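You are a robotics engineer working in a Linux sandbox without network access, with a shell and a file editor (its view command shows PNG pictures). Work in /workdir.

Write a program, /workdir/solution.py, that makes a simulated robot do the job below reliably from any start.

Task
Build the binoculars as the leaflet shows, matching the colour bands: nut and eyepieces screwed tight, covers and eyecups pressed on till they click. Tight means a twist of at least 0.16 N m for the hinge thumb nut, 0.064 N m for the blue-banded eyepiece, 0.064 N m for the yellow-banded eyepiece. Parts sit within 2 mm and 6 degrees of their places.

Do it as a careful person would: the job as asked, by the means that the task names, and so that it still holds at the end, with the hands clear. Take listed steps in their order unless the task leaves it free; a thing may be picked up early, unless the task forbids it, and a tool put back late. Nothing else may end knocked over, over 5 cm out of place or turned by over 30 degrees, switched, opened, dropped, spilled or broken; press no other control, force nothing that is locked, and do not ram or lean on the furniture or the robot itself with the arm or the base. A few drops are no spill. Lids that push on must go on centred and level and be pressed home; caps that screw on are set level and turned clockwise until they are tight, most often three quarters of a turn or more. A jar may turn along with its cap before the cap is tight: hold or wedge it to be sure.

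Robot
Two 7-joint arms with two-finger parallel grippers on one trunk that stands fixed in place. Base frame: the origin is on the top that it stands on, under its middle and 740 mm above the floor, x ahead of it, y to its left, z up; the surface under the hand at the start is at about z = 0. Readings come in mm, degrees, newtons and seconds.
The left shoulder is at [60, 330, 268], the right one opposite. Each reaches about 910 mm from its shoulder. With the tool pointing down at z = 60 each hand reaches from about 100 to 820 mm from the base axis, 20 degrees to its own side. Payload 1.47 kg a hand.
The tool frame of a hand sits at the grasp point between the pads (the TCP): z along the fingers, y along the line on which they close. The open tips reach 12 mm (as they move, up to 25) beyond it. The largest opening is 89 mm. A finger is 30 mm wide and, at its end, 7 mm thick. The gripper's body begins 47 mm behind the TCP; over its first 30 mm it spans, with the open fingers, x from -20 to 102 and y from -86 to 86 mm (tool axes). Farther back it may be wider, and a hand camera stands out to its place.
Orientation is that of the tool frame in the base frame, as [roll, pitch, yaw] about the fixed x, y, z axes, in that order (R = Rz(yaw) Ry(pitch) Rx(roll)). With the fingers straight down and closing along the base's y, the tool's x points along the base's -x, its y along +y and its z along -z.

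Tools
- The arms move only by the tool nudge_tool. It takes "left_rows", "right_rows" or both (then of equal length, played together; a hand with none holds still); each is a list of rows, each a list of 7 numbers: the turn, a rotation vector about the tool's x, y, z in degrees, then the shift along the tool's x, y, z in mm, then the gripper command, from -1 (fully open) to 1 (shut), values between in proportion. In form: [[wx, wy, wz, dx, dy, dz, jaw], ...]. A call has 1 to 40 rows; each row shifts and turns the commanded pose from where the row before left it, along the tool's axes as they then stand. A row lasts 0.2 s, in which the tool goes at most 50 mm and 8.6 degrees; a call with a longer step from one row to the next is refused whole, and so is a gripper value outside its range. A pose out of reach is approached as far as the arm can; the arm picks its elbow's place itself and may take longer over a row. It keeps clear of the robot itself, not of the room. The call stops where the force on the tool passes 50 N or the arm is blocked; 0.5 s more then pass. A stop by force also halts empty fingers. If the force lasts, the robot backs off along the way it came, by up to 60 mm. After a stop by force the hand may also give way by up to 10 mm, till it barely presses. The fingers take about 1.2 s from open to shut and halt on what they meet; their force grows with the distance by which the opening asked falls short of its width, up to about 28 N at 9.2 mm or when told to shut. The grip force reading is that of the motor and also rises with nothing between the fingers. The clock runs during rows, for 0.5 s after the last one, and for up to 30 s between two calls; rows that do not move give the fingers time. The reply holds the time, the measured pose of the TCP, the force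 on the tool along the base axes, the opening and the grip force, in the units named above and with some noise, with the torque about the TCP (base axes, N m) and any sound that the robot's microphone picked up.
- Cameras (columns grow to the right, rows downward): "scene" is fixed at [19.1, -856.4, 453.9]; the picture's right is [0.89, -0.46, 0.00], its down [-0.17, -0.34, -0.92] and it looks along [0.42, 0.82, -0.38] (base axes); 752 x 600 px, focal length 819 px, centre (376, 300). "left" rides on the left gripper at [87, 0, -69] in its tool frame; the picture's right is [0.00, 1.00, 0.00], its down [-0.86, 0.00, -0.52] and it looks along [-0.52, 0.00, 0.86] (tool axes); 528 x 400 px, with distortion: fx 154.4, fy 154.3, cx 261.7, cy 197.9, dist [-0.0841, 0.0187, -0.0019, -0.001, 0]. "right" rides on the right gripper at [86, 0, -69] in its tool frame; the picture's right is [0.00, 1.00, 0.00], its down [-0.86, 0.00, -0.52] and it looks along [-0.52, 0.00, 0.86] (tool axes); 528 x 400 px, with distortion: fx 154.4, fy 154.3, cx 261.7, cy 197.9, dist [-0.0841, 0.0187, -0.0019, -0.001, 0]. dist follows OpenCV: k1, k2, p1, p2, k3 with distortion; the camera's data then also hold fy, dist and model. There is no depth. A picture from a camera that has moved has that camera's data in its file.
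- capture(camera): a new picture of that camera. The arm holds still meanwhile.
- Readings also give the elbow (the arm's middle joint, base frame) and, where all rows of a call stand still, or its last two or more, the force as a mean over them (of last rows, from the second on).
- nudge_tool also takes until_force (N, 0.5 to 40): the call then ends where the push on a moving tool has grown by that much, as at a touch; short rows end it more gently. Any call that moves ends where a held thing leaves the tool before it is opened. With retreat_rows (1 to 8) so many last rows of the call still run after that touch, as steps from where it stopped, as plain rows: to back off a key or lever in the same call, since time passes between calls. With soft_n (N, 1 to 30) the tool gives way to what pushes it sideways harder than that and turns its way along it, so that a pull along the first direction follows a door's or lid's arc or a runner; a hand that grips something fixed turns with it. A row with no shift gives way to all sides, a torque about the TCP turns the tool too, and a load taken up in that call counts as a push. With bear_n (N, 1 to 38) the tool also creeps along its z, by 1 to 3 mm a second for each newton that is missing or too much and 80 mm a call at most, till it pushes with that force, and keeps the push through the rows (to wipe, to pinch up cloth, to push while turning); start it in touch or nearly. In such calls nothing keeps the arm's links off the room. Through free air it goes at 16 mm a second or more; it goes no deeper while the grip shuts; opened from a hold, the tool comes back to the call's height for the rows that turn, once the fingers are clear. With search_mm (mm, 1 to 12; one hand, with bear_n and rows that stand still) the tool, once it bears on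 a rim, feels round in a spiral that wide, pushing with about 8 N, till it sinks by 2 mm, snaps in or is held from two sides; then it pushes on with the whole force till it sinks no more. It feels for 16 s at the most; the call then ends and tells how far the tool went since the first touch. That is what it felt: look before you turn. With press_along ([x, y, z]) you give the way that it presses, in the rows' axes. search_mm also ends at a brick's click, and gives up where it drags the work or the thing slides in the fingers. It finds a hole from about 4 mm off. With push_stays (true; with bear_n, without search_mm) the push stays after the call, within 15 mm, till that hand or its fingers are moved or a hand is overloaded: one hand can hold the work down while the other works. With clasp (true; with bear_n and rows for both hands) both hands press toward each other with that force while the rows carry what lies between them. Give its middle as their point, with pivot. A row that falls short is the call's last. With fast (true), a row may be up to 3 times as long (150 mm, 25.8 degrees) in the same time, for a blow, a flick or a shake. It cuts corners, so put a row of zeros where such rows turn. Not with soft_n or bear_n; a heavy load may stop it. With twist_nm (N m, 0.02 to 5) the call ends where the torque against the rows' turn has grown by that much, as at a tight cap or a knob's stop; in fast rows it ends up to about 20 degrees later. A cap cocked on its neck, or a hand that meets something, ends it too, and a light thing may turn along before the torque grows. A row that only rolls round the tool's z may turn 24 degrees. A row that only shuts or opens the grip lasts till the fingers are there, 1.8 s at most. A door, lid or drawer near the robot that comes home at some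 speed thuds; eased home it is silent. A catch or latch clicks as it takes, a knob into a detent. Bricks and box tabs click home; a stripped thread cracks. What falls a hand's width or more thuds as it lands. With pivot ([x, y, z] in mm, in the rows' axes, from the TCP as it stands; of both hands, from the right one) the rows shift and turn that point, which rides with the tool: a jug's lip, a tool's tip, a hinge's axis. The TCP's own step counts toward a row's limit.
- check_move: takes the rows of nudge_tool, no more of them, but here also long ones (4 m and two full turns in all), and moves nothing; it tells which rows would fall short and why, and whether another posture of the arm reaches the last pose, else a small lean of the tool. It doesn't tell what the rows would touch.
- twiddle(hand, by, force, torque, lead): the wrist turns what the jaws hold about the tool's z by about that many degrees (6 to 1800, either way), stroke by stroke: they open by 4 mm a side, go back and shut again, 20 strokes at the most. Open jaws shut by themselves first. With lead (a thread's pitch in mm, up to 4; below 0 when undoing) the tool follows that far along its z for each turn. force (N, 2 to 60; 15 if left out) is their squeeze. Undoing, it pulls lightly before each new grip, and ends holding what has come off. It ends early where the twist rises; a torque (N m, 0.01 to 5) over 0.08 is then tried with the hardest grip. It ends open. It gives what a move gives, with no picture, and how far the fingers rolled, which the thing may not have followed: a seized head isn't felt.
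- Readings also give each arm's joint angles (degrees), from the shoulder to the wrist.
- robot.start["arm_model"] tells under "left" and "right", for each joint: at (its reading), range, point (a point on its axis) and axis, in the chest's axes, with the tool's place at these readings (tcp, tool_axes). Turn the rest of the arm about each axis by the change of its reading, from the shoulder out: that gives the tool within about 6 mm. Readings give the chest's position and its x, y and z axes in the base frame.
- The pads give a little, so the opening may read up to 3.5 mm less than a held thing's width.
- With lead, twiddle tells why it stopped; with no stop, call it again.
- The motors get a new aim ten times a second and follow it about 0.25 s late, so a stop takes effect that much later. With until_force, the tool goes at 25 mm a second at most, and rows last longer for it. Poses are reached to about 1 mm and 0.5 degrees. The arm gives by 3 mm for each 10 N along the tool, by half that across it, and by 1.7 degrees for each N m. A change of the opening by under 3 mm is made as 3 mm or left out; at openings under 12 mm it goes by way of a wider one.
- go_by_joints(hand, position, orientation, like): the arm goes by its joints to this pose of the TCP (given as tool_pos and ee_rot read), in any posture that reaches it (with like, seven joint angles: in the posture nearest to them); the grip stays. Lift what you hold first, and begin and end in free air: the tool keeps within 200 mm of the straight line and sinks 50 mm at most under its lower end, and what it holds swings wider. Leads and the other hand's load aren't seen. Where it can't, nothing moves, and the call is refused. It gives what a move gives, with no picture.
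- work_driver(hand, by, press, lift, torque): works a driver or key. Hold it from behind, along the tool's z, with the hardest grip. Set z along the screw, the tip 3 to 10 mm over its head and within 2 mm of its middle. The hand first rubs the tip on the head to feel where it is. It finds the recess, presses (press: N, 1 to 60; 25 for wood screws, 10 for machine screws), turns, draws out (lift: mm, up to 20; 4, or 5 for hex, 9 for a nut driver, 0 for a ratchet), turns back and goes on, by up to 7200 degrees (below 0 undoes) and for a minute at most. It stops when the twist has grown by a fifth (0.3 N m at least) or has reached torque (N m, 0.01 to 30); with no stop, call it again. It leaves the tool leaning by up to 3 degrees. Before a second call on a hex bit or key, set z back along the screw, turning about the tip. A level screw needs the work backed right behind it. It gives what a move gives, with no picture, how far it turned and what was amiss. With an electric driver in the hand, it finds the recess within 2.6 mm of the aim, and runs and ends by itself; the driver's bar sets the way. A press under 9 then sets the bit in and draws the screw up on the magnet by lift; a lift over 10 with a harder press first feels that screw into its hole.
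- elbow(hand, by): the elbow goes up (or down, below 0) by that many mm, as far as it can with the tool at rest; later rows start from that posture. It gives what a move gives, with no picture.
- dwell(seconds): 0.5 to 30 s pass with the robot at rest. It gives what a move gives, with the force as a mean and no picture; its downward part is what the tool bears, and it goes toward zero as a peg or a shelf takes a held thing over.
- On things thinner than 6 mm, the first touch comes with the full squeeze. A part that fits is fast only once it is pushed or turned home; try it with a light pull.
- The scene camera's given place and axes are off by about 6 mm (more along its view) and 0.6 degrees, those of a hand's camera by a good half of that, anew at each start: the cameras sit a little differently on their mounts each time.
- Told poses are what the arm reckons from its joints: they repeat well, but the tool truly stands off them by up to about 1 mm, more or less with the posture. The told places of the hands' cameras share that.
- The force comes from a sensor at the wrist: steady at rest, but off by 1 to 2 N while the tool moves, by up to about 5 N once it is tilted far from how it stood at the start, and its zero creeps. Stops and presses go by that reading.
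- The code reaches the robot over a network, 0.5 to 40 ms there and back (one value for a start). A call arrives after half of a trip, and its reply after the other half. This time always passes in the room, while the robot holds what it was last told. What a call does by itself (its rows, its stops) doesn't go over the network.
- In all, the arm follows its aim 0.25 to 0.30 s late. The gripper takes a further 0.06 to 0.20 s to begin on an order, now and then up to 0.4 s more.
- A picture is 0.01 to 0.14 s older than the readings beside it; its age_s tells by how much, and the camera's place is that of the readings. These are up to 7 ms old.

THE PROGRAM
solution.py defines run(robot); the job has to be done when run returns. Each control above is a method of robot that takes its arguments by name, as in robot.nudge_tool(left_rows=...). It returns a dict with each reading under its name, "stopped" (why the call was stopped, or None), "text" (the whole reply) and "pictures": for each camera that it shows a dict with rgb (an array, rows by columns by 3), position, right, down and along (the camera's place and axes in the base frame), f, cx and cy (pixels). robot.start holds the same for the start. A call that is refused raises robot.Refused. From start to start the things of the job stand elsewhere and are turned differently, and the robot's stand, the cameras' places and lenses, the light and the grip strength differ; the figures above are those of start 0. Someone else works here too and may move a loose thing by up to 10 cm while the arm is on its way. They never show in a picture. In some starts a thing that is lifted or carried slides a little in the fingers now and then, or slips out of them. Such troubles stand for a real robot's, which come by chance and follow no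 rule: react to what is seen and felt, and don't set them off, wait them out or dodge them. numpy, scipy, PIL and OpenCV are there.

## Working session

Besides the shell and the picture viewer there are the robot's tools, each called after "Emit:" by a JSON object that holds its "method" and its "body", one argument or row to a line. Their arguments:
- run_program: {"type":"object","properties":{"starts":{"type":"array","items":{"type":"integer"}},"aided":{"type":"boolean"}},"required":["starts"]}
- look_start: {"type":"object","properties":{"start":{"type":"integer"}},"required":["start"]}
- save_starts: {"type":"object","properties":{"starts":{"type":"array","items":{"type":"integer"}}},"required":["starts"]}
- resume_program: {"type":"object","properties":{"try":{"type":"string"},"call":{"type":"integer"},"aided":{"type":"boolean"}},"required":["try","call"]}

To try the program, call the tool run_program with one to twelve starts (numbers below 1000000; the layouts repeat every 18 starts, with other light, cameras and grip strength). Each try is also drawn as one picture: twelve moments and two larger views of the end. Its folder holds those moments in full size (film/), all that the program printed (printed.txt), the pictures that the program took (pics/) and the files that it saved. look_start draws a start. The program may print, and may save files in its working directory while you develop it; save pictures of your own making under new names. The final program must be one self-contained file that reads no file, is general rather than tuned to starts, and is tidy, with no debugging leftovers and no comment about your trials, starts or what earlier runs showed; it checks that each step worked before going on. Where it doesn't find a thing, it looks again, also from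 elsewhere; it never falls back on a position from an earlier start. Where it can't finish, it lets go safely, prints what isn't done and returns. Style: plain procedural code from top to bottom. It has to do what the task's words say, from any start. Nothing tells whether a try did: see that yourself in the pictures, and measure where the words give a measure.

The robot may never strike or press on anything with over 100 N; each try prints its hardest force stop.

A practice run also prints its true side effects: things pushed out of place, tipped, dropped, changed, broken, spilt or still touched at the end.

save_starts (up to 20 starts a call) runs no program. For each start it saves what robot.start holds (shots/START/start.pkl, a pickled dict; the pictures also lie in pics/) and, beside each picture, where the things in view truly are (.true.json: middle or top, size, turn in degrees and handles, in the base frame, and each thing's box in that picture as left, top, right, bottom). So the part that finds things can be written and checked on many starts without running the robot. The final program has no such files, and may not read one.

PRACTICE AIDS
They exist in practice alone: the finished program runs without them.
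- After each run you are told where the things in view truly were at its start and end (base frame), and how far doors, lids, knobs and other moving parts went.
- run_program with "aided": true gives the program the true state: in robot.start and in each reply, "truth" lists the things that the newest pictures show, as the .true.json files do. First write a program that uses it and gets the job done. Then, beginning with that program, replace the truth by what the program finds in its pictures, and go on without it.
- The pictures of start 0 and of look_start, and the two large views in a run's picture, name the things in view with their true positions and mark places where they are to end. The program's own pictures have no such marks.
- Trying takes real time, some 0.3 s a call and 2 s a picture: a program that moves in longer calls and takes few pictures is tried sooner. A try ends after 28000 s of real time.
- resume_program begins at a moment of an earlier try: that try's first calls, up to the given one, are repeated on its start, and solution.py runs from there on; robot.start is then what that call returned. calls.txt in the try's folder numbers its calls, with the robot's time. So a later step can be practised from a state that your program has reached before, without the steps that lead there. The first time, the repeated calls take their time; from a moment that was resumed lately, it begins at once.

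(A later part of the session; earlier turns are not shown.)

```bash
cd /workdir; cat src/f_fit.py src/f_mount.py src/g_plan.py
```

```text
# ---------------------------------------------------------------- measuring a part by its edges

def circle(radius, z, x=0.0, y=0.0):
    angles = np.linspace(0, 2 * np.pi, 32, endpoint=False)
    return np.c_[x + radius * np.cos(angles), y + radius * np.sin(angles), np.full(32, z)]


def drum(radius, z0, z1, x=0.0, y=0.0):
    return np.vstack([circle(radius, z0, x, y), circle(radius, z1, x, y)])


def cover_solids(side):
    posts = [np.vstack([drum(5, 0, 50, x, y), circle(2, 54, x, y)]) for x in (-24.6, 24.6) for y in (-24, 24)]
    return [np.vstack(posts), drum(15.3, 54, 71, -10.9, -9.6 * side)]


def prism_side(y):
    return np.vstack([corners(-21, 21, y, y, 0, 2), corners(-3, 3, y, y, 20, 20)])


EYEPIECE = [drum(10.4, 0, 6), drum(11.2, 6, 20), drum(11.9, 20, 36)]
# Each part is made of convex solids; its rims are loops that show within its outline as well.
SOLIDS = {
    "collar": [drum(9, 0, 14)], "red ring": [drum(14, 0, 10)], "nut": [np.vstack([drum(12, 0, 11), circle(10.7, 14)])],
    "mounted prism": [corners(-21, 21, -11, 11, 0, 20)], "bare prism": [prism_side(10.2)],
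    "blue cover": cover_solids(1), "yellow cover": cover_solids(-1),
    "blue eyepiece": EYEPIECE, "yellow eyepiece": EYEPIECE,
    "dioptre ring": [drum(17, 0, 9)], "eyecup": [np.vstack([circle(15.5, 0), circle(17.5, 18)])],
}
RIMS = {"collar": [circle(4.6, 14)], "red ring": [circle(4.6, 10)], "dioptre ring": [circle(12.8, 9)],
        "bare prism": [prism_side(-10.2)]}


def outline(view, kind, origin, axes):
    """Points on the edges of a part as the view sees them, and for each a point a little farther along its edge."""
    solids = [origin + solid @ axes.T for solid in SOLIDS[kind] + RIMS.get(kind, [])]
    flats = [np.float32(project(view, solid)) for solid in solids]
    hulls = [cv2.convexHull(flat, returnPoints=False)[:, 0] for flat in flats]
    edges = []
    for k, hull in enumerate(hulls):
        loop = np.r_[hull, hull[0]]
        way = np.r_[0, np.cumsum(np.linalg.norm(np.diff(flats[k][loop], axis=0), axis=1))]
        marks = np.arange(0, way[-1] - 0.3, max(1.5, way[-1] / 150)) + [[0], [0.3]]
        pairs = np.stack([np.interp(marks, way, values) for values in solids[k][loop].T], -1)
        others = [flats[m][hulls[m]] for m in range(len(SOLIDS[kind])) if m != k < len(SOLIDS[kind])]
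        shown = [all(cv2.pointPolygonTest(other, spot, True) < -1 for other in others) for spot in project(view, pairs[0]).tolist()]
        edges.append(pairs[:, shown])
    return np.concatenate(edges, axis=1)


def normals(view, points, ahead):
    along = project(view, ahead) - project(view, points)
    return unit(np.c_[-along[:, 1], along[:, 0]])


def slopes(view):
    """The colour gradients of a view, relative to its usual brightness, and its open pixels."""
    if "slopes" not in view:
        smooth = cv2.GaussianBlur(view["rgb"], (0, 0), 0.7) / np.median(view["rgb"][20:200, 150:380])
        view["slopes"] = np.gradient(smooth, axis=1), np.gradient(smooth, axis=0), open_picture(view)
    return view["slopes"]


def edge_support(view, spots, across):
    """How clearly the view shows an edge at each spot, from 0 to 1."""
    right, down, _ = slopes(view)
    change = (pixels_at(right, spots, cv2.INTER_CUBIC) * across[:, :1] + pixels_at(down, spots, cv2.INTER_CUBIC) * across[:, 1:])
    strength = np.linalg.norm(change, axis=-1)
    return strength / (strength + 0.12)


def shifted(points, middle, frame, move):
    """Points after a move in the plane of the frame's first two axes and a turn about its third."""
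    return (points - middle) @ Rotation.from_rotvec(frame[:, 2] * move[2], degrees=True).as_matrix().T + middle + frame[:, :2] @ move[:2]


def fit_pose(views, kind, origin, axes, frame, reach, turn):
    """Slides and turns a part in the frame's plane till its outline meets the edges in the views best."""
    while reach > 0.15:
        middle = origin + axes[:, 2] * SIZES[kind][2] / 2
        steps = np.linspace(-1, 1, max(7, int(1.5 * reach) | 1))
        moves = np.stack(np.meshgrid(steps * reach, steps * reach, np.linspace(-turn, turn, 7 if turn else 1)), -1).reshape(-1, 3)
        total, count = np.zeros(len(moves)), 1e-9
        for view in views:
            if abs(project(view, middle) - view["centre"]).max() > 300:
                continue
            points, ahead = outline(view, kind, origin, axes)
            spots = project(view, points)
            shown = pixels_at(slopes(view)[2], spots[None])[0] > 1
            if shown.sum() > 5:
                rates = np.array([project(view, shifted(points, middle, frame, move)) - spots for move in np.eye(3)])
                trials = spots[shown] + np.tensordot(moves, rates[:, shown], 1)
                total += edge_support(view, trials, normals(view, points, ahead)[shown]).sum(1)
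                count += shown.sum()
        move = moves[total.argmax()]
        origin, axes = shifted(origin, middle, frame, move), Rotation.from_rotvec(frame[:, 2] * move[2], degrees=True).as_matrix() @ axes
        reach, turn = min(reach / 3.5, 2.9), turn / 2.5
    return origin, axes, total.max() / count


def measure(part, views, reach, turn):
    """The part with the place and heading that the views show, and their support for it."""
    start = part_pose(part)[1]
    origin, axes, support = fit_pose(views, part["kind"], *part_pose(part), np.eye(3), reach, 0 if is_round(part) else turn)
    middle = origin + axes[:, 2] * SIZES[part["kind"]][2] / 2
    return dict(part, place=middle * [1, 1, 0], heading=part["heading"] + bearing((axes @ start.T)[:, 0]), support=support)


def identify(part, views, reach):
    """Measures a part, trying a prism at every heading and a cover with its neck in each corner."""
    angle = "roll" if part["lying"] else "heading"
    turns = range(-80, 100, 20) if "prism" in part["kind"] else (0, 90, -90, 180) if "cover" in part["kind"] else [0]
    trials = [measure(dict(part, **{angle: part[angle] + turn}), views, reach, 12) for turn in turns]
    return trials[np.argmax([trial["support"] - min(abs(turn), 60) / 3000 for trial, turn in zip(trials, turns)])]


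def sharpen(part, views):
    """Measures a part from the map in the views that see it most steeply."""
    def steepness(view):
        shown = pixels_at(slopes(view)[2], project(view, part["place"][None, None]))[0, 0] > 12
        return shown * unit(view["eye"] - part["place"])[2]
    views = [view for view in sorted(views, key=steepness)[-4:] if steepness(view) > 0.5]
    return identify(part, views, 8)


# ---------------------------------------------------------------- measuring a camera's mount and the body

def straight(start, end, count, flip=1):
    """Points along an edge, each with the edge's direction, which tells its dark side from its bright one."""
    points = np.linspace(start, end, count)
    return np.stack([points, np.tile(flip * unit(points[-1] - points[0]), (count, 1))])


def body_edges():
    """The edges of the bare body round its hinge pin: the two lenses and the two decks."""
    lens = circle(7.7, 0)
    edges = [np.stack([lens + [9.1, 57.6 * side, 83], unit(np.cross(UP, lens))]) for side in (1, -1)]
    for side in (1, -1):
        edges += [straight([30.3, 24 * side, 51.5], [30.3, 40 * side, 51.5], 6, side),
                  straight([-30.3, 62 * side, 51.5], [-30.3, 24 * side, 51.5], 10, side)]
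        edges += [straight([a * side, 17 * side, 51.5], [b * side, 17 * side, 51.5], 4) for a, b in ((-23, -16), (16, 23))]
    return np.concatenate(edges, axis=1)


def finger_edges(gap):
    edges = []
    for side in (1, -1):
        y = side * (gap / 2 + 0.77)
        edges += [straight([-15.7, y, -13.3], [-15.7, y, 5.7], 10, -side), straight([-10.7, y, 11.7], [8.9, y, 11.7], 12, -side),
                  straight([13.9, y + 1.5 * side, 11.7], [13.9, y + 6.1 * side, 11.7], 6, -side),
                  straight([13.9, y + 7.6 * side, 7.7], [13.9, y + 7.6 * side, 1.7], 6, -side)]
    return np.concatenate(edges, axis=1)


def known_edges(view, guess):
    """Where the fingers or the body and its plate are by a guess: mount error, body place and turn, plate shift."""
    aim(view, guess[:6])
    if view.get("of_fingers"):
        points, ways = finger_edges(view["gap"]) @ view["axes"].T
        return points + view["position"], ways
    plate = [straight([x + guess[10], y, 8], [x + guess[10], -y, 8], 16) for x, y in ((44.85, 60), (-42.85, -60))]
    points, ways = np.concatenate([body_edges() @ about("z", guess[9]).T] + plate, axis=1)
    return points + guess[6:9], ways


def edge_hits(view, guess, reach):
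    """Where the view shows each known edge, looking so many pixels to either side, and which of them are clear."""
    points, ways = known_edges(view, guess)
    spots, across = project(view, points), normals(view, points, points + 0.1 * ways)
    steps = np.arange(-reach - 2, reach + 2.01, 0.1)
    profile = pixels_at(view["rgb"], spots[:, None] + steps[:, None] * across[:, None], cv2.INTER_CUBIC)[..., :2].mean(-1)
    slope = gaussian_filter1d(profile, 7, axis=1, order=1)[:, 20:-20] * 10
    peak = slope.argmax(1)
    clear = (slope.max(1) > 3) & (peak > 0) & (peak < slope.shape[1] - 1) & (spots[:, 1] > 10)
    return spots + steps[20 + peak][:, None] * across, across, clear


def edge_misses(guess, views, hits):
    misses = [(dot(project(view, known_edges(view, guess)[0]) - spots, across) + guess[11])[clear] * (1.5 if view.get("of_fingers") else 1)
              for view, (spots, across, clear) in zip(views, hits)]
    return np.concatenate(misses + [guess * [0.05, 0.05, 0.02, 0.5, 0.5, 0.5, 0, 0, 0.3, 0, 0.3, 0.5]])


def rough_mount_error(fingers):
    """The shift of the camera that lays the fingers' edges on the picture best."""
    points, ways = known_edges(fingers, np.zeros(12))
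    across, grey = normals(fingers, points, points + 0.1 * ways), cv2.GaussianBlur(fingers["rgb"].mean(2), (0, 0), 1)
    shifts = np.mgrid[-7:8, -7:8, -16:17:2].reshape(3, -1).T
    spots = project(fingers, points - (shifts @ fingers["frame"])[:, None])
    return shifts[np.minimum(pixels_at(grey, spots + 1.5 * across) - pixels_at(grey, spots - 1.5 * across), 40).mean(1).argmax()]


def fit_mount(hand, body_views, other_views):
    """Finds how the camera sits on the hand and where this arm reckons the body; tells whether all edges agree."""
    still = np.median([view["rgb"] for view in body_views + other_views if view["hand"] == hand], axis=0)
    fingers = dict(body_views[0], rgb=np.float32(still), of_fingers=True)
    views = body_views + [fingers]
    guess = np.r_[rough_mount_error(fingers), 0, 0, 0, state["body"], 0, 0, 0]
    for reach in (7, 4, 1.5, 1.5):
        hits = [edge_hits(view, guess, min(reach, 2) if view is fingers else reach) for view in views]
        result = least_squares(edge_misses, guess, args=(views, hits), loss="soft_l1", f_scale=0.3, max_nfev=8)
        guess = result.x
    state["mount_error"][hand], state["pin"][hand] = guess[:6], (guess[6:9], guess[9])
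    return np.sum(abs(result.fun) < 0.5) > 350


# ---------------------------------------------------------------- choosing grips, spots and ways

# How high above a part's foot the finger tips take it for fitting.
TIP_HEIGHT = {"collar": 1.5, "red ring": 1.5, "nut": 2.5, "mounted prism": 10.5, "bare prism": 7, "dioptre ring": 1.5,
              "eyecup": 4, "blue cover": 21, "yellow cover": 21, "blue eyepiece": 22, "yellow eyepiece": 22}
PICK_TILT, STAND_TILT = -30, 60
SPARE_GAP = 12
BODY_BLOCKS = ((PLATE, 9.5), ((-32, 32, -78, 78), 60), ((-25, 25, -71, 71), 71), ((-4, 23, -72, 72), 88), (7, PIN_TOP))


def height_map(without=None):
    """How high things stand on each cell of the table."""
    layers = [state["furniture"]] + [top * (outside(shape, MAP - state["body"]) < 0.5) for shape, top in BODY_BLOCKS]
    layers += [(part["place"][2] + extent(part)[2]) * (footprint(part, MAP) < 1)
               for part in state["parts"] + state["fitted"] if part is not without]
    return np.float32(np.max(layers, axis=0))


def widened(heights, by):
    return cv2.dilate(heights, cv2.getStructuringElement(cv2.MORPH_ELLIPSE, (2 * int(by / MAP_STEP) + 1,) * 2))


@functools.cache
def hand_points(width, gap):
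    """Points that outline a hand whose fingers move between two openings."""
    tip, half = tip_reach(width), gap / 2
    blocks = [corners(-16, 14.5, width / 2, half + 9, tip - 14, tip, 4), corners(-17, 17, half, half + 19, tip - 50, tip - 14, 9),
              corners(-18, 18, half, half + 36, tip - 64, tip - 46, 10), corners(-18, 18, 40, 60 + 0.36 * gap, -95, tip - 62, 14),
              corners(-24, 24, 0, 58, -150, -45, 18), corners(24, 106, 0, 21, -120, -54, 20),
              corners(-74, -24, 0, 22, -140, -86, 22), corners(-48, 48, 0, 48, -300, -140, 30)]
    return np.vstack(blocks + [block * [1, -1, 1] for block in blocks])


def clearance(points, position, axes, heights):
    """How far the lowest of some points on the tool stands above what lies under it."""
    world = position + points @ axes.T
    cells = np.clip(np.round((world[:, :2] - MAP[0, 0, :2]) / MAP_STEP).astype(int), 0, np.array(heights.shape) - 1)
    return (world[:, 2] - heights[cells[:, 0], cells[:, 1]]).min()


def way_over(hand, position, axes, points, without=None):
    """A low way that clears everything and ends over the given pose."""
    heights = np.maximum(widened(height_map(without), 12), 48)
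    poses = swing(hand, position, axes)
    needed = np.array([14 - clearance(points, *pose, heights) for pose in poses])
    lowest = max(needed[-1], position[2])
    needed = maximum_filter1d(needed, 3)
    needed[[0, -1]] = np.maximum(needed[[0, -1]], [state["aim"][hand][0][2], lowest])
    count = np.arange(len(poses))
    levels = np.max(needed - 12 * abs(count - count[:, None]), axis=1)
    way = [(place + level * UP, frame) for (place, frame), level in zip(poses, levels)]
    return way[::2] + [(poses[-1][0] + lowest * UP, axes)]


def travel(hand, position, axes, rest=0):
    """Takes an empty hand to a pose in free air; tells whether it got there."""
    gap = round(float(reading(hand, "finger_gap")))
    return not follow(hand, way_over(hand, position, axes, hand_points(gap, gap)) + [(position, axes)], rest=rest)


def park(hand):
    """Takes a hand out of the other's way and gives its arm an easy posture again."""
    position, axes = shoulder(hand) * [1, 1, 0] + 380 * toward(60 * SIDE[hand]) + 320 * UP, attitude(60 * SIDE[hand])
    if not arrived(hand, position, axes) and not travel(hand, position, axes):
        rise(hand, max(260 - tool_pose(hand)[0][2], 1), until_force=8)
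    if (tangled(hand) or not arrived(hand, position, axes)) and tool_pose(hand)[0][2] > body_top() + 75:
        command("go_by_joints", hand=hand, position=position.tolist(), orientation=[180, 0, 60 * SIDE[hand]],
                like=easy_posture(hand, position, axes)[0].tolist())
        state["aim"][hand] = tool_pose(hand)


def surroundings(without):
    """Height maps with growing margins round everything but one part, the robot's own pillars included."""
    heights = height_map(without)
    for at, radius in PILLARS:
        heights[outside(radius - 8, MAP - at) < 0] = 330
    return [widened(heights, margin) for margin in (0, 2, 6, 14)]


def pose_cost(hand, position, axes, points, maps):
    """Low for a tool pose with an easy arm and room to spare; inf where it would touch or can't be reached."""
    if clearance(points, position, axes, maps[0]) < 0.4:
        return np.inf
    strain = easy_posture(hand, position, axes)[1]
    cramped = sum(weight * (clearance(points, position, axes, heights) < 0.4) for weight, heights in zip((2, 0.8, 0.3), maps[1:]))
    return strain + cramped if strain < 1.6 else np.inf


def grip_on(part, turn, tilt, lean, tips, offset):
    """A grip turned from the part's heading, its lowest finger corner this high, set off toward its camera side."""
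    heading = part["heading"] + turn
    axes = attitude(heading, tilt, lean)
    width = extent(part)[1 if is_round(part) or turn % 180 == 0 else 0]
    tip, outer = tip_reach(width), (width + SPARE_GAP) / 2 + 9
    depth = np.max(corners(-16, 14.5, -outer, outer, tip, tip) @ -axes[2])
    pad = axes @ [-8 * np.clip(tilt / 20, -1, 1), 0, tip - 6]
    return {"position": part["place"] + offset * toward(heading) - pad * [1, 1, 0] + (tips + depth) * UP, "axes": axes,
            "width": width, "spec": (turn, tilt, lean, tips, offset)}


def grip_specs(part, purpose):
    """The grips that serve a purpose: to seat a part, to stand it up or only to move it."""
    kind, tall = part["kind"], extent(part)[2]
    turns = range(0, 360, 15) if is_round(part) else (0, 180) if kind == "bare prism" else (0, 90, 180, 270)
    if purpose == "stand":
        return [(0, PICK_TILT, 0, 13, -3) if "cover" in kind else (0, PICK_TILT, 0, 2.6, 9)]
    if purpose == "move":
        tips = (15, 30) if tall > 40 else (12,) if tall > 30 else (1.5,) if tall < 14 else (1.5, 5 if kind == "bare prism" else tall / 2)
        leans = (0, 12, -12, 20, -20, 28, -28) if "prism" in kind else (0, 12, -12)
        return list(itertools.product(turns[::1 + is_round(part)], (0, 15, -15, 30, -30, 45), leans, tips, (0, 7, -7)))
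    if kind == "mounted prism":
        return list(itertools.product((90, 270), [0], [0], [TIP_HEIGHT[kind]], (6, -6)))
    return [(turn, 0, 0, TIP_HEIGHT[kind], 0) for turn in ((90, 270) if "cover" in kind else turns)]


def seat_attitudes(hand, kind, spec, seat):
    """Strain and axes, easiest first, of the attitudes in which a hand can fit a part that it holds so."""
    point = state["body"] + seat + 40 * UP
    headings = (90, -90)
    if "cover" in kind:
        headings = [spec[0]]
    elif kind == "mounted prism":
        headings = [-90 * np.sign(spec[4] * seat[1])]
    elif kind in THREADS:
        headings = [bearing(point - shoulder(hand)) + ROLL_RANGE]
    strains = sorted((easy_posture(hand, point, attitude(heading))[1], heading) for heading in headings)
    return [(strain, attitude(heading + state["pin"][hand][1])) for strain, heading in strains if strain < 1.2]


def good_grips(part, purpose, seat, maps):
    """The grips that can be made on a part for a purpose, each with its cost."""
    grips = []
    for spec, hand in itertools.product(grip_specs(part, purpose), SIDE):
        grip = dict(grip_on(part, *spec), hand=hand, purpose=purpose, part=part)
        cost = pose_cost(hand, grip["position"], grip["axes"], hand_points(grip["width"], grip["width"] + SPARE_GAP), maps)
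        if cost < np.inf and purpose == "seat":
            cost += min([strain for strain, _ in seat_attitudes(hand, part["kind"], spec, seat)], default=np.inf)
        if purpose == "move":
            cost += 2 + abs(spec[1]) / 40 + (spec[2] / 20) ** 2 + abs(spec[4]) / 20
        if cost < np.inf:
            grips.append(dict(grip, cost=cost + np.linalg.norm(grip["position"] - shoulder(hand)) / 1500))
    return grips


def next_purpose(part):
    return "stand" if part["lying"] else "seat"


def grips_in_order(kind, seat, failed):
    """All grips on the loose parts of a kind, best first; those that only move a part come in where others are poor."""
    def cost(grip):
        return grip["cost"] + sum(0.2 * (hand == grip["hand"]) + 0.5 * ((hand, spec) == (grip["hand"], grip["spec"])) for hand, spec in failed)
    parts = [(part, surroundings(part)) for part in state["parts"] if part["kind"] == kind]
    grips = [grip for part, maps in parts for grip in good_grips(part, next_purpose(part), seat, maps)]
    yield from sorted((grip for grip in grips if cost(grip) < 2.2), key=cost)[:12]
    grips += [grip for part, maps in parts for grip in good_grips(part, "move", seat, maps)]
    yield from sorted((grip for grip in grips if cost(grip) >= 2.2), key=cost)[:60]


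def free_spots(grip, seat):
    """Yields tool poses that set a held part down where its next grip is easy, with the part as it then is."""
    hand, part, standing = grip["hand"], grip["part"], grip["purpose"] == "stand"
    maps, (origin, own_axes) = surroundings(part), grip["held"]
    room = cv2.distanceTransform(np.uint8(maps[0] == 0), cv2.DIST_L2, 5)[::10, ::10] * MAP_STEP
    places = MAP[::10, ::10]
    usable = (room > max(extent(part)[:2]) / 2 + 35) & (abs(places[..., 1] - state["body"][1]) < 460) & (places[..., 0] > 150)
    radius = np.linalg.norm((places - shoulder(hand))[..., :2], axis=-1)
    effort = (abs(radius - (500 if standing else 400)) + np.linalg.norm(places - part["place"], axis=-1) / 3
              + 3 * np.maximum(110 - room, 0))
    points = hand_points(grip["width"], grip["width"] + SPARE_GAP)
    for place in places[usable][np.argsort(effort[usable])][:250]:
        for twist in (0, 30, -30, 60, -60, 90, -90, 130, -130):
            axes = attitude(bearing(place - shoulder(hand)) + twist, STAND_TILT if standing else grip["spec"][1])
            lying = part["lying"] and not standing
            there = dict(part, place=place, heading=bearing(axes @ own_axes[:, 2 * lying]), lying=lying)
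            position = part_pose(there)[0] - axes @ origin
            if pose_cost(hand, position + UP, axes, points, maps) < 0.7:
                if any(grip["cost"] < 1.2 for grip in good_grips(there, next_purpose(there), seat, maps)):
                    yield position, axes, there
                    break
```

```bash
cd /workdir; cat src/h_take.py src/i_fit.py; cat tools/lg.sh tools/st.sh; cat mk.sh
```

```text
# ---------------------------------------------------------------- looking round

# Camera places over the left half of the table, and the hand's heading there; the right hand mirrors them.
SURVEY = ((170, 150, 195), (240, 440, 240), (350, 280, 225), (400, 400, 350), (410, 120, 0), (290, 130, 20), (270, -20, 330))
BODY_VIEWS = ((90, 0, 200), (0, 25, 215), (270, 0, 200), (180, -25, 215))


def view_from(hand, eye, heading, rest=0):
    axes = attitude(heading)
    travel(hand, eye - axes @ CAMERA_ON_TOOL, axes, rest)
    return aim(take_view(hand))


def nearest_hand_first():
    return sorted(SIDE, key=lambda hand: abs(tool_pose(hand)[0][1]))


def make_ready(hand):
    park(OTHER[hand])
    if tangled(hand):
        park(hand)


def look_round(attempt):
    """Views of the whole table; each attempt looks from somewhat different places."""
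    shift = 25 * toward(120 * attempt) * (attempt > 0) + (280 + 15 * (attempt % 2)) * UP
    views = []
    for hand in nearest_hand_first():
        make_ready(hand)
        set_gap(hand, FULL_GAP)
        views += [view_from(hand, shift + [x, y * SIDE[hand], 0], heading * SIDE[hand]) for x, y, heading in SURVEY]
    return views


def calibrate(hand, views):
    make_ready(hand)
    for turn in (0, 20, -20):
        close = [view_from(hand, state["body"] + [0, y * SIDE[hand], z], (heading + turn) * SIDE[hand], rest=3)
                 for heading, y, z in BODY_VIEWS]
        if fit_mount(hand, close, views):
            return True
    return False


def take_stock(views):
    """Lists the loose parts that are still needed and maps what else stands on the table."""
    maps = {height: top_map(views, height, tall_things()) for height in (LOW_MAP, HIGH_MAP)}
    wanted = [kind for kind, _, _ in STEPS[len(state["fitted"]):]]
    state["parts"] = [sharpen(part, views) for part in find_parts({height: maps[height][0] for height in maps}, wanted)]
    state["furniture"] = find_furniture(*maps[LOW_MAP])


def get_bearings():
    """Finds the stand, the leaflet and the parts, and lets each arm measure the body for itself."""
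    for attempt in range(3):
        views = look_round(attempt)
        if find_stand_and_leaflet(views) and all(calibrate(hand, views) for hand in nearest_hand_first()):
            find_stand_and_leaflet(views)
            state["body"] = np.mean([place for place, _ in state["pin"].values()], axis=0) * [1, 1, 0]
            take_stock(views)
            return True
    return False


# ---------------------------------------------------------------- taking and putting down

def lookout(grip):
    """The pose over a grip from which the camera sees the part well: steeply, and a bare prism from its side."""
    part, (heading, tilt, _) = grip["part"], angles_of(grip["axes"])
    position = part["place"] + (extent(part)[2] + 85) * UP
    if part["kind"] == "bare prism":
        sides = part["heading"] + np.array([90, -90, 55, -55, 125, -125])
        strains = [easy_posture(grip["hand"], position, attitude(side))[1] + 0.3 * (k > 1) for k, side in enumerate(sides)]
        return position, attitude(sides[np.argmin(strains)])
    return position, attitude(heading, min(tilt, 0))


def open_points(grip):
    return hand_points(grip["width"], grip["width"] + SPARE_GAP)


def choose_grip(kind, seat, failed):
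    """The best grip that the arm can reach."""
    for grip in grips_in_order(kind, seat, failed):
        make_ready(grip["hand"])
        way = way_over(grip["hand"], *lookout(grip), open_points(grip))
        if reachable(grip["hand"], way + [(grip["position"] + height * UP, grip["axes"]) for height in (90, 45, 0)]):
            return grip
    return None


def look_at(grip):
    """Measures the part anew from close by; tells whether it is there."""
    hand, part = grip["hand"], grip["part"]
    set_gap(hand, grip["width"] + SPARE_GAP)
    if follow(hand, way_over(hand, *lookout(grip), open_points(grip)), rest=2):
        return False
    grip["view"] = aim(take_view(hand))
    part.update(identify(part, [grip["view"]], 20))
    return part["support"] > (0.22 if part["kind"] == "bare prism" else 0.32)


def outdated(grip):
    """Tells whether the part has turned out to be too far from where the grip was planned."""
    now = grip_on(grip["part"], *grip["spec"])
    return np.linalg.norm(now["position"] - grip["position"]) > 8 or np.linalg.norm(spin_between(now["axes"], grip["axes"])) > 15


def holds(grip):
    give = 16 if grip["part"]["kind"] == "eyecup" else 4.5
    return state["jaw"][grip["hand"]] == 1 and -give < reading(grip["hand"], "finger_gap") - grip["width"] < 2.5


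def close_on(grip):
    set_gap(grip["hand"], 0)
    return holds(grip)


def let_go(grip):
    """Opens the jaws and draws the hand back till its fingers are clear of the part."""
    set_gap(grip["hand"], grip["width"] + SPARE_GAP)
    nudge(grip["hand"], [[0, 0, 0, 0, 0, -step] for step in (3, 7, 15, 15, 15)])


def take(grip):
    """Looks at the part once more from just above and grips it; tells whether it is in the hand."""
    hand, part = grip["hand"], grip["part"]
    grip.update(grip_on(part, *grip["spec"]))
    hover, support = max(extent(part)[2] - grip["spec"][3], 0) + 18, part["support"]
    if (follow(hand, way_over(hand, grip["position"], grip["axes"], open_points(grip)))
            or feel_to(hand, grip["position"] + hover * UP, grip["axes"], step=10)):
        return False
    part.update(measure(part, [grip["view"], aim(take_view(hand))], 2.5, 4))
    grip.update(grip_on(part, *grip["spec"]))
    if part["support"] < 0.65 * support or feel_to(hand, grip["position"] + (hover - 12) * UP, grip["axes"]):
        return False
    feel_to(hand, grip["position"], grip["axes"], step=3)
    if tool_pose(hand)[0][2] > grip["position"][2] + 2.5 or not close_on(grip):
        let_go(grip)
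        return False
    grip["held"] = seat_in_hand(grip)
    return True


def seat_in_hand(grip):
    """Origin and axes of a freshly gripped part in the tool's frame: the jaws have centred and squared it."""
    part, (position, axes) = grip["part"], tool_pose(grip["hand"])
    if grip["spec"][2]:
        upright = grip_on(part, *grip["spec"][:2], 0, *grip["spec"][3:])
        position, axes = upright["position"] + abs(grip["spec"][2]) / 3 * UP, upright["axes"]
    heading = angles_of(axes)[0]
    place = part["place"] + toward(heading + 90) * (toward(heading + 90) @ (position - part["place"]))
    origin, own_axes = part_pose(dict(part, place=place, heading=heading - grip["spec"][0]))
    return axes.T @ (origin + state["pin"][grip["hand"]][0][2] * UP - position), axes.T @ own_axes


def loaded_way(grip, position, axes):
    length, width, height = SIZES[grip["part"]["kind"]]
    origin, own_axes = grip["held"]
    box = corners(-length / 2, length / 2, -width / 2, width / 2, 0, height, 12)
    points = np.vstack([hand_points(grip["width"], grip["width"]), origin + box @ own_axes.T])
    return way_over(grip["hand"], position, axes, points, grip["part"])


def carry_over(grip, position, axes):
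    """Carries the held part till it hangs over a pose; tells whether it got there."""
    hand, way = grip["hand"], loaded_way(grip, position, axes)
    lift = way[0][0][2] - tool_pose(hand)[0][2]
    if lift > 8 and rise(hand, min(lift, 15)):
        return False
    return not follow(hand, way, rest=2) and holds(grip)


def put_down(grip, seat):
    """Sets the held part down on a free spot, else where it was; tells whether the list of parts has its place."""
    hand, part = grip["hand"], grip["part"]
    spots = itertools.chain(itertools.islice(free_spots(grip, seat), 25), [(grip["position"], grip["axes"], part)])
    for position, axes, there in spots:
        if reachable(hand, loaded_way(grip, position, axes) + [(position, axes)]) and carry_over(grip, position, axes):
            if not feel_to(hand, position + 11 * UP, axes):
                feel_to(hand, position - 8 * UP, axes, step=1, force=2.5)
            if tool_pose(hand)[0][2] < position[2] + 18 and holds(grip):
                let_go(grip)
                part.update(there)
                return True
        if not holds(grip):
            return False
    position, axes = tool_pose(hand)
    feel_to(hand, position * [1, 1, 0], axes, step=2, force=2.5)
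    let_go(grip)
    return False


# ---------------------------------------------------------------- fitting the parts

# In the leaflet's order: the kind, where its foot comes to rest by the hinge pin, and the height at which it enters.
STEPS = [("collar", (0, 0, 72), 105), ("red ring", (0, 0, 86), 105), ("nut", (0, 0, 103.3), 105),
         ("mounted prism", (-1.2, 35.8, 63), 89), ("mounted prism", (-1.2, -35.8, 63), 89),
         ("bare prism", (9, 45.8, 83), 88), ("bare prism", (9, -45.8, 83), 88),
         ("blue cover", (0, 46, 59.2), 104), ("yellow cover", (0, -46, 59.2), 104),
         ("blue eyepiece", (-11, 36, 123), 129), ("yellow eyepiece", (-11, -36, 123), 129),
         ("dioptre ring", (-11, 36, 129), 146), ("dioptre ring", (-11, -36, 129), 146),
         ("eyecup", (-11, 36, 141), 146), ("eyecup", (-11, -36, 141), 146)]
SEARCH = [np.zeros(3)] + [radius * toward(angle) for radius, count in ((0.9, 6), (1.8, 10)) for angle in np.arange(count) * 360 / count]


def seat_point(hand, seat):
    place, turn = state["pin"][hand]
    return place + about("z", turn) @ seat


def feel_in(grip, position, axes, depth):
    """Lowers the held part into its seat; where it catches on a rim, lifts it a little and tries beside."""
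    hand, kind = grip["hand"], grip["part"]["kind"]
    slack = 12 if kind in ("collar", "red ring") else 3 if "cover" in kind else 1.8
    if feel_to(hand, position + (depth + 4) * UP, axes):
        return False
    for offsets in zip(SEARCH, SEARCH[1:] + SEARCH[:1]):
        touched = feel_to(hand, position + offsets[0] - 4 * UP, axes, step=1, force=2.5)
        height = tool_pose(hand)[0][2] - position[2]
        if not holds(grip) or not slack < height < depth + 3:
            return touched and holds(grip) and height < slack
        follow(hand, [(position + offset + (height + 2.5) * UP, axes) for offset in offsets], step=2, rest=1)
    return False


def screw_tight(grip, zero):
    """Turns the held part clockwise stroke by stroke till it takes well over the twist that counts as tight."""
    hand, (lead, travel_in, step, tight) = grip["hand"], THREADS[grip["part"]["kind"]]
    position = tool_pose(hand)[0]
    lowest = position[2] - travel_in
    for _ in range(30):
        room = reading(hand, "joint angles")[6] * SIDE[hand] + ROLL_RANGE
        if room < 30:
            position[2] = max(tool_pose(hand)[0][2], lowest)
            set_gap(hand, grip["width"] + 9)
            nudge(hand, [[0, 0, -(2 * ROLL_RANGE - room) / 13, 0, 0, 0]] * 13)
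            follow(hand, [(position, attitude(angles_of(tool_pose(hand)[1])[0]))])
            zero = reading(hand, "moment")[2]
            if not close_on(grip):
                return False
        elif nudge(hand, [[0, 0, step, 0, 0, lead * step / 360]] * min(int(room / step), 40), twist_nm=max(tight / 2, 0.05)):
            twists = []
            while len(twists) < 4 or len(twists) < 12 and twists[-1] > 0.6 * tight:
                nudge(hand, [[0, 0, 2, 0, 0, 0]])
                twists.append(reading(hand, "moment")[2] - zero)
                if twists[-1] > tight + max(0.4 * tight, 0.035):
                    return True
            if np.mean(twists[-4:]) > tight + 0.02:
                return True
    return False


def push(hand, force):
    """Pushes straight down in stages, up to a force; tells whether a click was heard."""
    start = reading(hand, "wrist_force")
    for _ in range(12):
        load = reading(hand, "wrist_force") - start
        if load[2] > force:
            break
        shift = tool_pose(hand)[1].T @ np.r_[np.clip(load[:2] / 12, -0.6, 0.6), -min(2.0, (force + 2 - load[2]) / 3.3)]
        nudge(hand, [np.r_[0, 0, 0, shift / 2]] * 2)
        if "snap" in state["reply"]["text"]:
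            return True
    return False


def touch_top(hand, point, headings, gap):
    """Rests the finger tips on the top of a fitted part; gives how much higher than the point that is."""
    position = point + tip_reach(gap) * UP
    axes = attitude(min(headings, key=lambda heading: easy_posture(hand, position, attitude(heading))[1]
                        + abs(wrap(heading - angles_of(tool_pose(hand)[1])[0])) / 360))
    travel(hand, position + 30 * UP, axes)
    set_gap(hand, gap)
    if not feel_to(hand, position + 5 * UP, axes, step=2):
        feel_to(hand, position - 6 * UP, axes, step=1, force=2.5)
    return tool_pose(hand)[0][2] - position[2]


def back_off(hand):
    position, axes = tool_pose(hand)
    for _ in range(2):
        if not follow(hand, [(position + 3 * UP, axes), (position + 45 * UP, axes)], step=15):
            break


def fasten(grip, seat, zero):
    """Screws or presses a seated part home as its kind needs, and leaves it; tells whether that worked."""
    hand, kind = grip["hand"], grip["part"]["kind"]
    if kind in THREADS:
        if not screw_tight(grip, zero):
            return False
        let_go(grip)
        height = touch_top(hand, seat_point(hand, seat) + (SIZES[kind][2] - THREADS[kind][1]) * UP, range(0, 360, 30), 14)
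        back_off(hand)
        return height < 2.5
    if "cover" not in kind and kind != "eyecup":
        let_go(grip)
        return True
    clicked = "snap" in state["reply"]["text"] or push(hand, 18 if "cover" in kind else 6)
    let_go(grip)
    if not clicked:
        side = np.sign(seat[1])
        top, headings, gap = (52, (41 * side, 221 * side), 37) if "cover" in kind else (18, (90, -90), 24)
        clicked = abs(touch_top(hand, seat_point(hand, seat) + top * UP, headings, gap)) < 4 and push(hand, 40)
        back_off(hand)
    return clicked


def take_back(grip, position, axes):
    """Grips a doubtful part again and pulls lightly: a loose one comes off, and one that is fast is left."""
    hand = grip["hand"]
    if not holds(grip):
        set_gap(hand, grip["width"] + SPARE_GAP)
        if travel(hand, position + 50 * UP, axes) and not feel_to(hand, position + 2 * UP, axes, step=3):
            close_on(grip)
    fast = holds(grip) and feel_to(hand, position + 15 * UP, axes, step=1, force=3)
    if fast or not holds(grip):
        let_go(grip)
    return fast


def fit_held(grip, seat, entry):
    """Brings the held part to its seat and fastens it there; tells whether that worked."""
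    hand = grip["hand"]
    axes = seat_attitudes(hand, grip["part"]["kind"], grip["spec"], seat)[0][1]
    position = seat_point(hand, seat) - axes @ grip["held"][0]
    if not carry_over(grip, position, axes):
        return False
    zero = reading(hand, "moment")[2]
    if not feel_in(grip, position, axes, entry - seat[2]):
        return False
    position = tool_pose(hand)[0]
    return fasten(grip, seat, zero) or take_back(grip, position, axes) and grip["part"]["kind"] not in THREADS


def do_step(kind, seat, entry):
    """Fits a part of this kind, moving it or standing it up first where needed; tells whether it is in place."""
    failed, looks = [], 0
    for _ in range(18):
        grip = choose_grip(kind, seat, failed)
        seen = grip is not None and look_at(grip)
        if seen and outdated(grip):
            continue
        taken = seen and take(grip)
        if taken and grip["purpose"] == "seat" and fit_held(grip, seat, entry):
            state["parts"] = [part for part in state["parts"] if part is not grip["part"]]
            sunk = THREADS[kind][1] if kind in THREADS else 0
            state["fitted"].append({"kind": kind, "place": state["body"] + seat - sunk * UP, "lying": False,
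                                    "heading": 90 * (kind == "bare prism")})
            return True
        set_down = taken and holds(grip) and put_down(grip, seat)
        if grip and not (set_down and grip["purpose"] != "seat"):
            failed.append((grip["hand"], grip["spec"]))
        if not set_down:
            looks += 1
            if looks > 6:
                break
            take_stock(look_round(looks))
    return False


def run(robot):
    state.update(robot=robot, reply=robot.start, jaw=dict.fromkeys(SIDE, -1.0), mount_error=dict.fromkeys(SIDE, np.zeros(6)),
                 body=np.zeros(3), pin={}, parts=[], fitted=[], furniture=np.full(MAP.shape[:2], 140.0))
    state.update(aim={hand: tool_pose(hand) for hand in SIDE}, mount={hand: nominal_mount(hand) for hand in SIDE})
    if get_bearings():
        for kind, seat, entry in STEPS:
            if not do_step(kind, np.array(seat, float), entry):
                break
    for hand in SIDE:
        park(hand)
    missing = [kind for kind, _, _ in STEPS[len(state["fitted"]):]]
    print("Not fitted: " + ", ".join(missing) if missing else "The binoculars are built.")
#!/bin/bash
# lg.sh run from to  (call numbers)
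awk -v a=$2 -v b=$3 '{n=$1; sub("@","",n)} n ~ /^[0-9]+$/ {c=n+0} c>=a && c<=b' /workdir/runs/$1/log.txt | sed -E 's/ +/ /g; s/\[ /[/g; s/\. /.0 /g; s/-0\.0( |\])/0\1/g; s/nudge/n/; s/until=([0-9.]+)0/u\1/' | cut -c1-${4:-175}
#!/bin/bash
# st.sh run from to : traced steps only, short
/workdir/tools/lg.sh $1 ${2:-0} ${3:-99999} 260 | grep -E '^@|left the tool|thud|crack|Traceback|Error' | grep -vE 'look_at.*True|fasten.*True' | sed -E 's/ cpu[0-9]+//; s/\.0\b//g; s/ c[0-9.]+( held\[[^]]*\])?>/>/; s/(feel_in|screw_tight|fasten|take_back|put_down|take|look_at) <[^>]*>.*->/\1 ->/; s/choose_grip.*-> /choose /; s/ F \[.*STOP/ STOP/' | cut -c1-${4:-120}
#!/bin/bash
# mk.sh [final | statefile [last]]
cd /workdir
if [ "$1" = final ]; then cat src/*.py > solution.py; else (cat src/*.py tools/dev.py; echo "RESUME='$1'; LAST=${2:-99}") > solution.py; fi
python3 -m py_compile solution.py && wc -l solution.py
```

```bash
cd /workdir; cat tools/dev.py; tools/st.sh 031_start4 0 9999 110 | head -120
```

```text
# ---- development hooks
import pickle, sys, time, traceback
np.set_printoptions(precision=1, suppress=True, linewidth=200)
LOG = open('log.txt', 'w', buffering=1); KEPT = []; CALLS = [0]
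def note(*a): print(*a, file=LOG)
def slim(o):
    if isinstance(o, dict): return {k: (v.astype(np.uint8) if k == 'rgb' else slim(v)) for k, v in o.items() if k not in ('slopes', 'view')}
    if isinstance(o, (list, tuple)): return [slim(v) for v in o]
    return o.copy() if isinstance(o, np.ndarray) else o
def brief(o):
    if isinstance(o, dict) and 'spec' in o: return f"<{o['hand']} {o['purpose']} {o['part']['kind']} {o['part']['place'][:2]} {o['part']['heading']:.0f} spec{np.array(o['spec'])} c{o['cost']:.1f}" + (f" held{o['held'][0]}" if 'held' in o else '') + '>'
    if isinstance(o, dict) and 'kind' in o: return f"<{o['kind']} {o['place'][:2]} {o['heading']:.0f} fit{o.get('fit',0):.2f} sup{o.get('support',0):.2f}{' lying' + str(o.get('roll')) if o['lying'] else ''}>"
    if isinstance(o, np.ndarray): return str(o) if o.size < 4 else str(np.array(angles_of(o))) if o.shape == (3, 3) else '..'
    if isinstance(o, list): return f'[{len(o)}]'
    if isinstance(o, tuple): return '(' + ' '.join(map(brief, o)) + ')'
    if isinstance(o, float): return f'{o:.2f}'
    return str(o)[:40]
_command = command
def command(name, **k):
    r = _command(name, **k); CALLS[0] += 1; state['last'] = r
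    if name == 'capture':
        T = r.get('truth') or []
        for t in T: state.setdefault('truth', {})[t['name'] + str(round(t['centre'][0] / 30)) + str(round(t['centre'][1] / 30))] = t
        return r
    h = k.get('hand') or ('left' if 'left_rows' in k else 'right')
    if name == 'check_move':
        if h + ' hand would fall short' in r: note('      SHORT', h, str(r[h + ' hand would fall short'])[:200])
        return r
    rows = k.get(h + '_rows', []); snd = [l[:80] for l in r['text'].split('\n') if l.startswith('heard')]
    note(f"      {CALLS[0]} {r['clock']:.0f}s {h[0]} {name[:5]}{len(rows)}", *[f'{a[:5]}={v:.2f}' for a, v in k.items() if isinstance(v, (int, float))], np.array(r[h + '_tool_pos']), np.array(angles_of(tool_pose(h)[1])), 'F', np.array(r[h + '_wrist_force']), 'M', r[h + '_moment'], 'gap', r[h + '_finger_gap'], *(['q', np.round(r[h + '_joint angles']).astype(int)] if len(rows) > 7 and len(k) == 1 or not rows else []), ('STOP ' + r['stopped'][:70]) if r['stopped'] else '', *snd)
    return r
_take_view = take_view
def take_view(hand):
    v = _take_view(hand); f = sys._getframe(1); grip = f.f_locals.get('grip')
    v['tag'] = f.f_locals.get('tag', f.f_code.co_name); v['truth'] = state['last'].get('truth'); v['call'] = CALLS[0]; v['step'] = len(state['fitted'])
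    k = slim(v); k['grip'] = slim(grip); k['pin'] = slim(state['pin']); k['parts'] = slim(state['parts'])
    if hand in state['pin']: aim(k)
    pickle.dump(k, open(f'view{CALLS[0]:04d}.pkl', 'wb'))
    if grip and v['truth']:
        near = min(v['truth'], key=lambda t: np.linalg.norm(np.array(t['centre']) - (tool_pose(hand)[0] + 15 * tool_pose(hand)[1][:, 2] if 'held' in grip else grip['part']['place'])))
        note('     truth', v['tag'], near['name'], near['centre'], near['yaw'], near['tilt'], 'in tool', (np.array(near['centre']) - tool_pose(hand)[0]) @ tool_pose(hand)[1])
    return v
def traced(name):
    f = globals()[name]
    def g(*a, **k):
        t = time.process_time(); r = f(*a, **k)
        note(f"@{CALLS[0]} {state['reply']['clock']:.0f}s", name, *map(brief, a), '->', brief(r), f'cpu{time.process_time()-t:.0f}')
        if name == 'look_at': note('     looked', brief(a[0]['part']))
        if name == 'take_stock': note(*['\n   ' + brief(p) for p in state['parts']])
        if name == 'calibrate': note('   ', state['mount_error'][a[0]], state['pin'][a[0]])
        if name in ('do_step', 'get_bearings', 'put_down'): pickle.dump(slim({k: v for k, v in state.items() if k not in ('robot', 'reply', 'last')}), open(f'state{CALLS[0]:04d}.pk', 'wb'))
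        return r
    globals()[name] = g
def peek(name, after):
    f = globals()[name]
    def g(grip, *a):
        if not after and holds(grip) and AIDED[0]: _peek(grip, name)
        r = f(grip, *a)
        if after and AIDED[0]: _peek(dict(grip, held=r), name)
        return r
    globals()[name] = g
def _peek(grip, tag): take_view(grip['hand'])
AIDED = [False]
peek('seat_in_hand', 1); peek('feel_in', 0); peek('let_go', 0)
for _n in 'calibrate take_stock get_bearings choose_grip look_at take put_down feel_in screw_tight push touch_top fasten take_back do_step'.split():
    if _n in globals(): traced(_n)
_measure = measure
def measure(part, views, *a):
    r = _measure(part, views, *a)
    if sys._getframe(1).f_code.co_name == 'take': note('     measured', brief(r))
    return r
_run = run
def run(robot):
    AIDED[0] = 'truth' in robot.start
    try:
        if RESUME:
            state.update(pickle.load(open(RESUME, 'rb')), robot=robot, reply=robot.start); CALLS[0] = int(RESUME[-7:-3]); state['aim'] = {h: tool_pose(h) for h in SIDE}
            for kind, seat, entry in STEPS[len(state['fitted']):LAST]:
                if not do_step(kind, np.array(seat, float), entry): print('FAILED', kind); break
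        else:
            del STEPS[99:]; _run(robot)
    except Exception:
        note(traceback.format_exc()); print(traceback.format_exc()[-600:])
@40 82s calibrate right [14] -> True
@49 111s calibrate left [14] -> True
@49 111s take_stock [14] -> None
@49 111s get_bearings -> True
@50 111s choose <left seat collar [217.4 -198.9] 0 spec[255 0 0 1.5 0 ]>
@56 144s take -> False
@87 201s take_stock [14] -> None
@89 225s choose <left seat collar [271.2 -194.2] 0 spec[300 0 0 1.5 0 ]>
@99 242s take -> True
@104 256s feel_in -> True
@107 258s do_step collar [0 0 72.] 105 -> True
@109 265s choose <right seat red ring [405 -107.5] 0 spec[345 0 0 1.5 0 ]>
@119 279s take -> True
@124 291s feel_in -> True
@127 293s do_step red ring [0 0 86.] 105 -> True
@129 299s choose <left seat nut [234.2 -270.1] 0 spec[150 0 0 2.5 0 ]>
@140 318s take -> True
@146 333s feel_in -> True
@187 444s screw_tight -> True
@194 455s touch_top left [315.9 -49.6 109.8] range(0, 360, 30) 14 -> 0.33
@195 456s do_step nut [0 0 103.3] 105 -> True
@196 456s choose <left seat mounted prism [148.5 -92.5] 13 spec[270 0 0 10.5 -6 ]>
@206 468s take -> True
@213 487s feel_in -> True
@216 490s do_step mounted prism [-1.2 35.8 63 ] 89 -> True
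@218 497s choose <right move mounted prism [463.1 -36.1] 5 spec[180 0 0 10 0.]>
@228 513s take -> True
@236 530s put_down -> True
@237 530s choose <right seat mounted prism [440 -460.] 161 spec[90 0 0 10.5 -6 ]>
@247 544s take -> True
@262 572s feel_in -> True
@265 575s do_step mounted prism [-1.2 -35.8 63 ] 89 -> True
@268 584s choose <right seat bare prism [502.6 -352.3] 169 spec[180 0 0 7 0]>
@278 600s take -> True
@283 610s feel_in -> True
@286 613s do_step bare prism [9 45.8 83 ] 88 -> True
@287 613s choose <right seat bare prism [234 308.2] 17 spec[0 0 0 7 0]>
@297 630s take -> True
@302 642s feel_in -> True
@305 644s do_step bare prism [9 -45.8 83 ] 88 -> True
@308 653s choose <right move blue cover [125.5 93.6] 182 spec[0 0 0 30 0]>
@318 671s take -> True
@326 687s put_down -> True
@327 687s choose <right stand blue cover [440 -420.] 17 spec[0 -30 0 13 -3]>
@337 700s take -> True
@345 715s put_down -> True
@347 719s choose <right seat blue cover [460 -500.] -113 spec[90 0 0 21 0]>
@357 733s take -> True
@363 751s feel_in -> True
@366 754s push right 18 -> False
@373 767s touch_top right [316.2 -3.8 111 ] (41.00 221.00) 37 -> -0.57
@377 771s push right 40 -> True
 378 772s r n4 [316 -4.4 157.2] [41 0.1 -0.4] STOP stopped in row 3 (right hand): the held thing left the tool
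@379 774s do_step blue cover [0 46 59.2] 104 -> True
@381 779s choose <right stand yellow cover [412 -276.1] 5 spec[0 -30 0 13 -3]>
@391 794s take -> True
@399 809s put_down -> True
@401 813s choose <right seat yellow cover [500 -340.] -91 spec[90 0 0 21 0]>
@411 828s take -> True
@417 846s feel_in -> True
@422 850s push right 18 -> True
@425 854s do_step yellow cover [0 -46 59.2] 104 -> True
@426 854s choose <right move blue eyepiece [385.8 -186.3] 195 spec[90 0 -12 12 0.]>
@436 868s take -> True
 438 869s r n3 [390.4 -186 55.8] [-75.5 -0.2 -12 ] STOP stopped in row 3 (right hand): the held thing left the
@438 869s put_down -> False
@470 934s take_stock [14] -> None
@471 934s choose <left move blue eyepiece [367.6 -193.1] 193 spec[90 0 -12 12 0.]>
@482 958s take -> False
@513 1015s take_stock [14] -> None
@515 1029s choose <right move blue eyepiece [356.4 -199.8] 193 spec[90 -15 -12 12 0.]>
@526 1046s take -> False
@558 1110s take_stock [14] -> None
@560 1123s choose <left move blue eyepiece [349.2 -201.3] 187 spec[90 -15 -12 12 0.]>
 569 1140s l n1 [353.2 -200.2 48.2] [-83.2 -14.8 -11.7] STOP stopped in row 1 (left hand): the held thing left
@571 1144s take -> False
@603 1212s take_stock [14] -> None
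@606 1227s choose <right move blue eyepiece [336.9 -200.7] 186 spec[90 0 -12 12 7.]>
@617 1244s take -> False
@648 1304s take_stock [14] -> None
@651 1320s choose <left move blue eyepiece [329.1 -200.9] 186 spec[90 -15 0 12 0.]>
@661 1337s take -> True
@669 1350s put_down -> True
@671 1358s choose <left stand blue eyepiece [160 -120.] -168 spec[0 -30 0 2.6 9 ]>
@681 1375s take -> True
@698 1391s put_down -> True
@700 1397s choose <left seat blue eyepiece [160 -100.] 163 spec[0 0 0 22 0]>
@710 1413s take -> True
@716 1428s feel_in -> True
@729 1473s screw_tight -> True
@736 1483s touch_top left [304.9 -13.6 145.8] range(0, 360, 30) 14 -> -0.07
@737 1484s do_step blue eyepiece [-11 36 123.] 129 -> True
@738 1484s choose <left move yellow eyepiece [359.3 121.5] 269 spec[180 0 0 12 0.]>
@748 1501s take -> True
@756 1516s put_down -> True
@758 1520s choose <right stand yellow eyepiece [400 160.] 153 spec[0 -30 0 2.6 9 ]>
@768 1538s take -> True
@777 1554s put_down -> True
@780 1565s choose <left seat yellow eyepiece [400 180.] -64 spec[0 0 0 22 0]>
@790 1578s take -> True
@795 1589s feel_in -> True
@810 1632s screw_tight -> True
@817 1643s touch_top left [305 -85.6 145.8] range(0, 360, 30) 14 -> -0.27
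@818 1644s do_step yellow eyepiece [-11 -36 123.] 129 -> True
@824 1656s choose <left move dioptre ring [237.9 -11.1] 0 spec[180 -15 0 1.5 7 ]>
@834 1673s take -> True
@842 1688s put_down -> True
@844 1695s choose <left seat dioptre ring [160 -60.] 104 spec[120 0 0 1.5 0 ]>
@854 1710s take -> True
@863 1731s feel_in -> True
@866 1733s do_step dioptre ring [-11 36 129.] 146 -> True
@868 1740s choose <right move dioptre ring [161.8 273.4] 0 spec[0 -30 0 1.5 0 ]>
@879 1758s take -> True
@887 1772s put_down -> True
@889 1778s choose <left seat dioptre ring [160 -20.] 72 spec[210 0 0 1.5 0 ]>
@899 1793s take -> True
@904 1803s feel_in -> True
@907 1805s do_step dioptre ring [-11 -36 129.] 146 -> True
@910 1815s choose <right seat eyecup [224.5 96.8] 0 spec[45 0 0 4 0]>
@920 1830s take -> True
```

```bash
cd /workdir; tools/st.sh 031_start1 0 9999 110 | head -30; ls runs/031_start1 | head -20; nproc
```

```text
@40 83s calibrate left [14] -> True
@49 111s calibrate right [14] -> True
@49 111s take_stock [14] -> None
@49 111s get_bearings -> True
@51 145s choose <left seat collar [411.3 106.5] 0 spec[60 0 0 1.5 0 ]>
@61 160s take -> True
@66 176s feel_in -> True
@69 179s do_step collar [0 0 72.] 105 -> True
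@70 179s choose <left seat red ring [243.1 -137.3] 0 spec[15 0 0 1.5 0 ]>
@80 192s take -> True
@85 204s feel_in -> True
@88 207s do_step red ring [0 0 86.] 105 -> True
@89 207s choose <left seat nut [296.9 -174.7] 0 spec[15 0 0 2.5 0 ]>
@99 220s take -> True
@104 228s feel_in -> True
@139 322s screw_tight -> False
@139 322s fasten -> False
@145 332s take_back -> False
@176 394s take_stock [14] -> None
@228 418s choose <right move nut [-45.4 -341 ] 0 spec[180 -30 -12 7 7.]>
@230 432s look_at -> False
@262 497s take_stock [14] -> None
@263 497s choose <left seat nut [507.1 609.9] 0 spec[195 0 0 2.5 0 ]>
@266 527s look_at -> False
@298 590s take_stock [14] -> None
@298 590s choose None
@329 669s take_stock [14] -> None
@330 669s choose <left seat nut [507.8 610.1] 0 spec[0 0 0 2.5 0 ]>
@334 697s choose <left seat nut [501.1 617.4] 0 spec[45 0 0 2.5 0 ]>
@338 700s choose <left seat nut [485.5 617.3] 0 spec[30 0 0 2.5 0 ]>
calls.txt
film
film.png
log.txt
pics
printed.txt
solution.py
state0049.pk
state0069.pk
state0088.pk
state0474.pk
view0004.pkl
view0006.pkl
view0008.pkl
view0010.pkl
view0012.pkl
view0014.pkl
view0016.pkl
view0020.pkl
view0022.pkl
2
```

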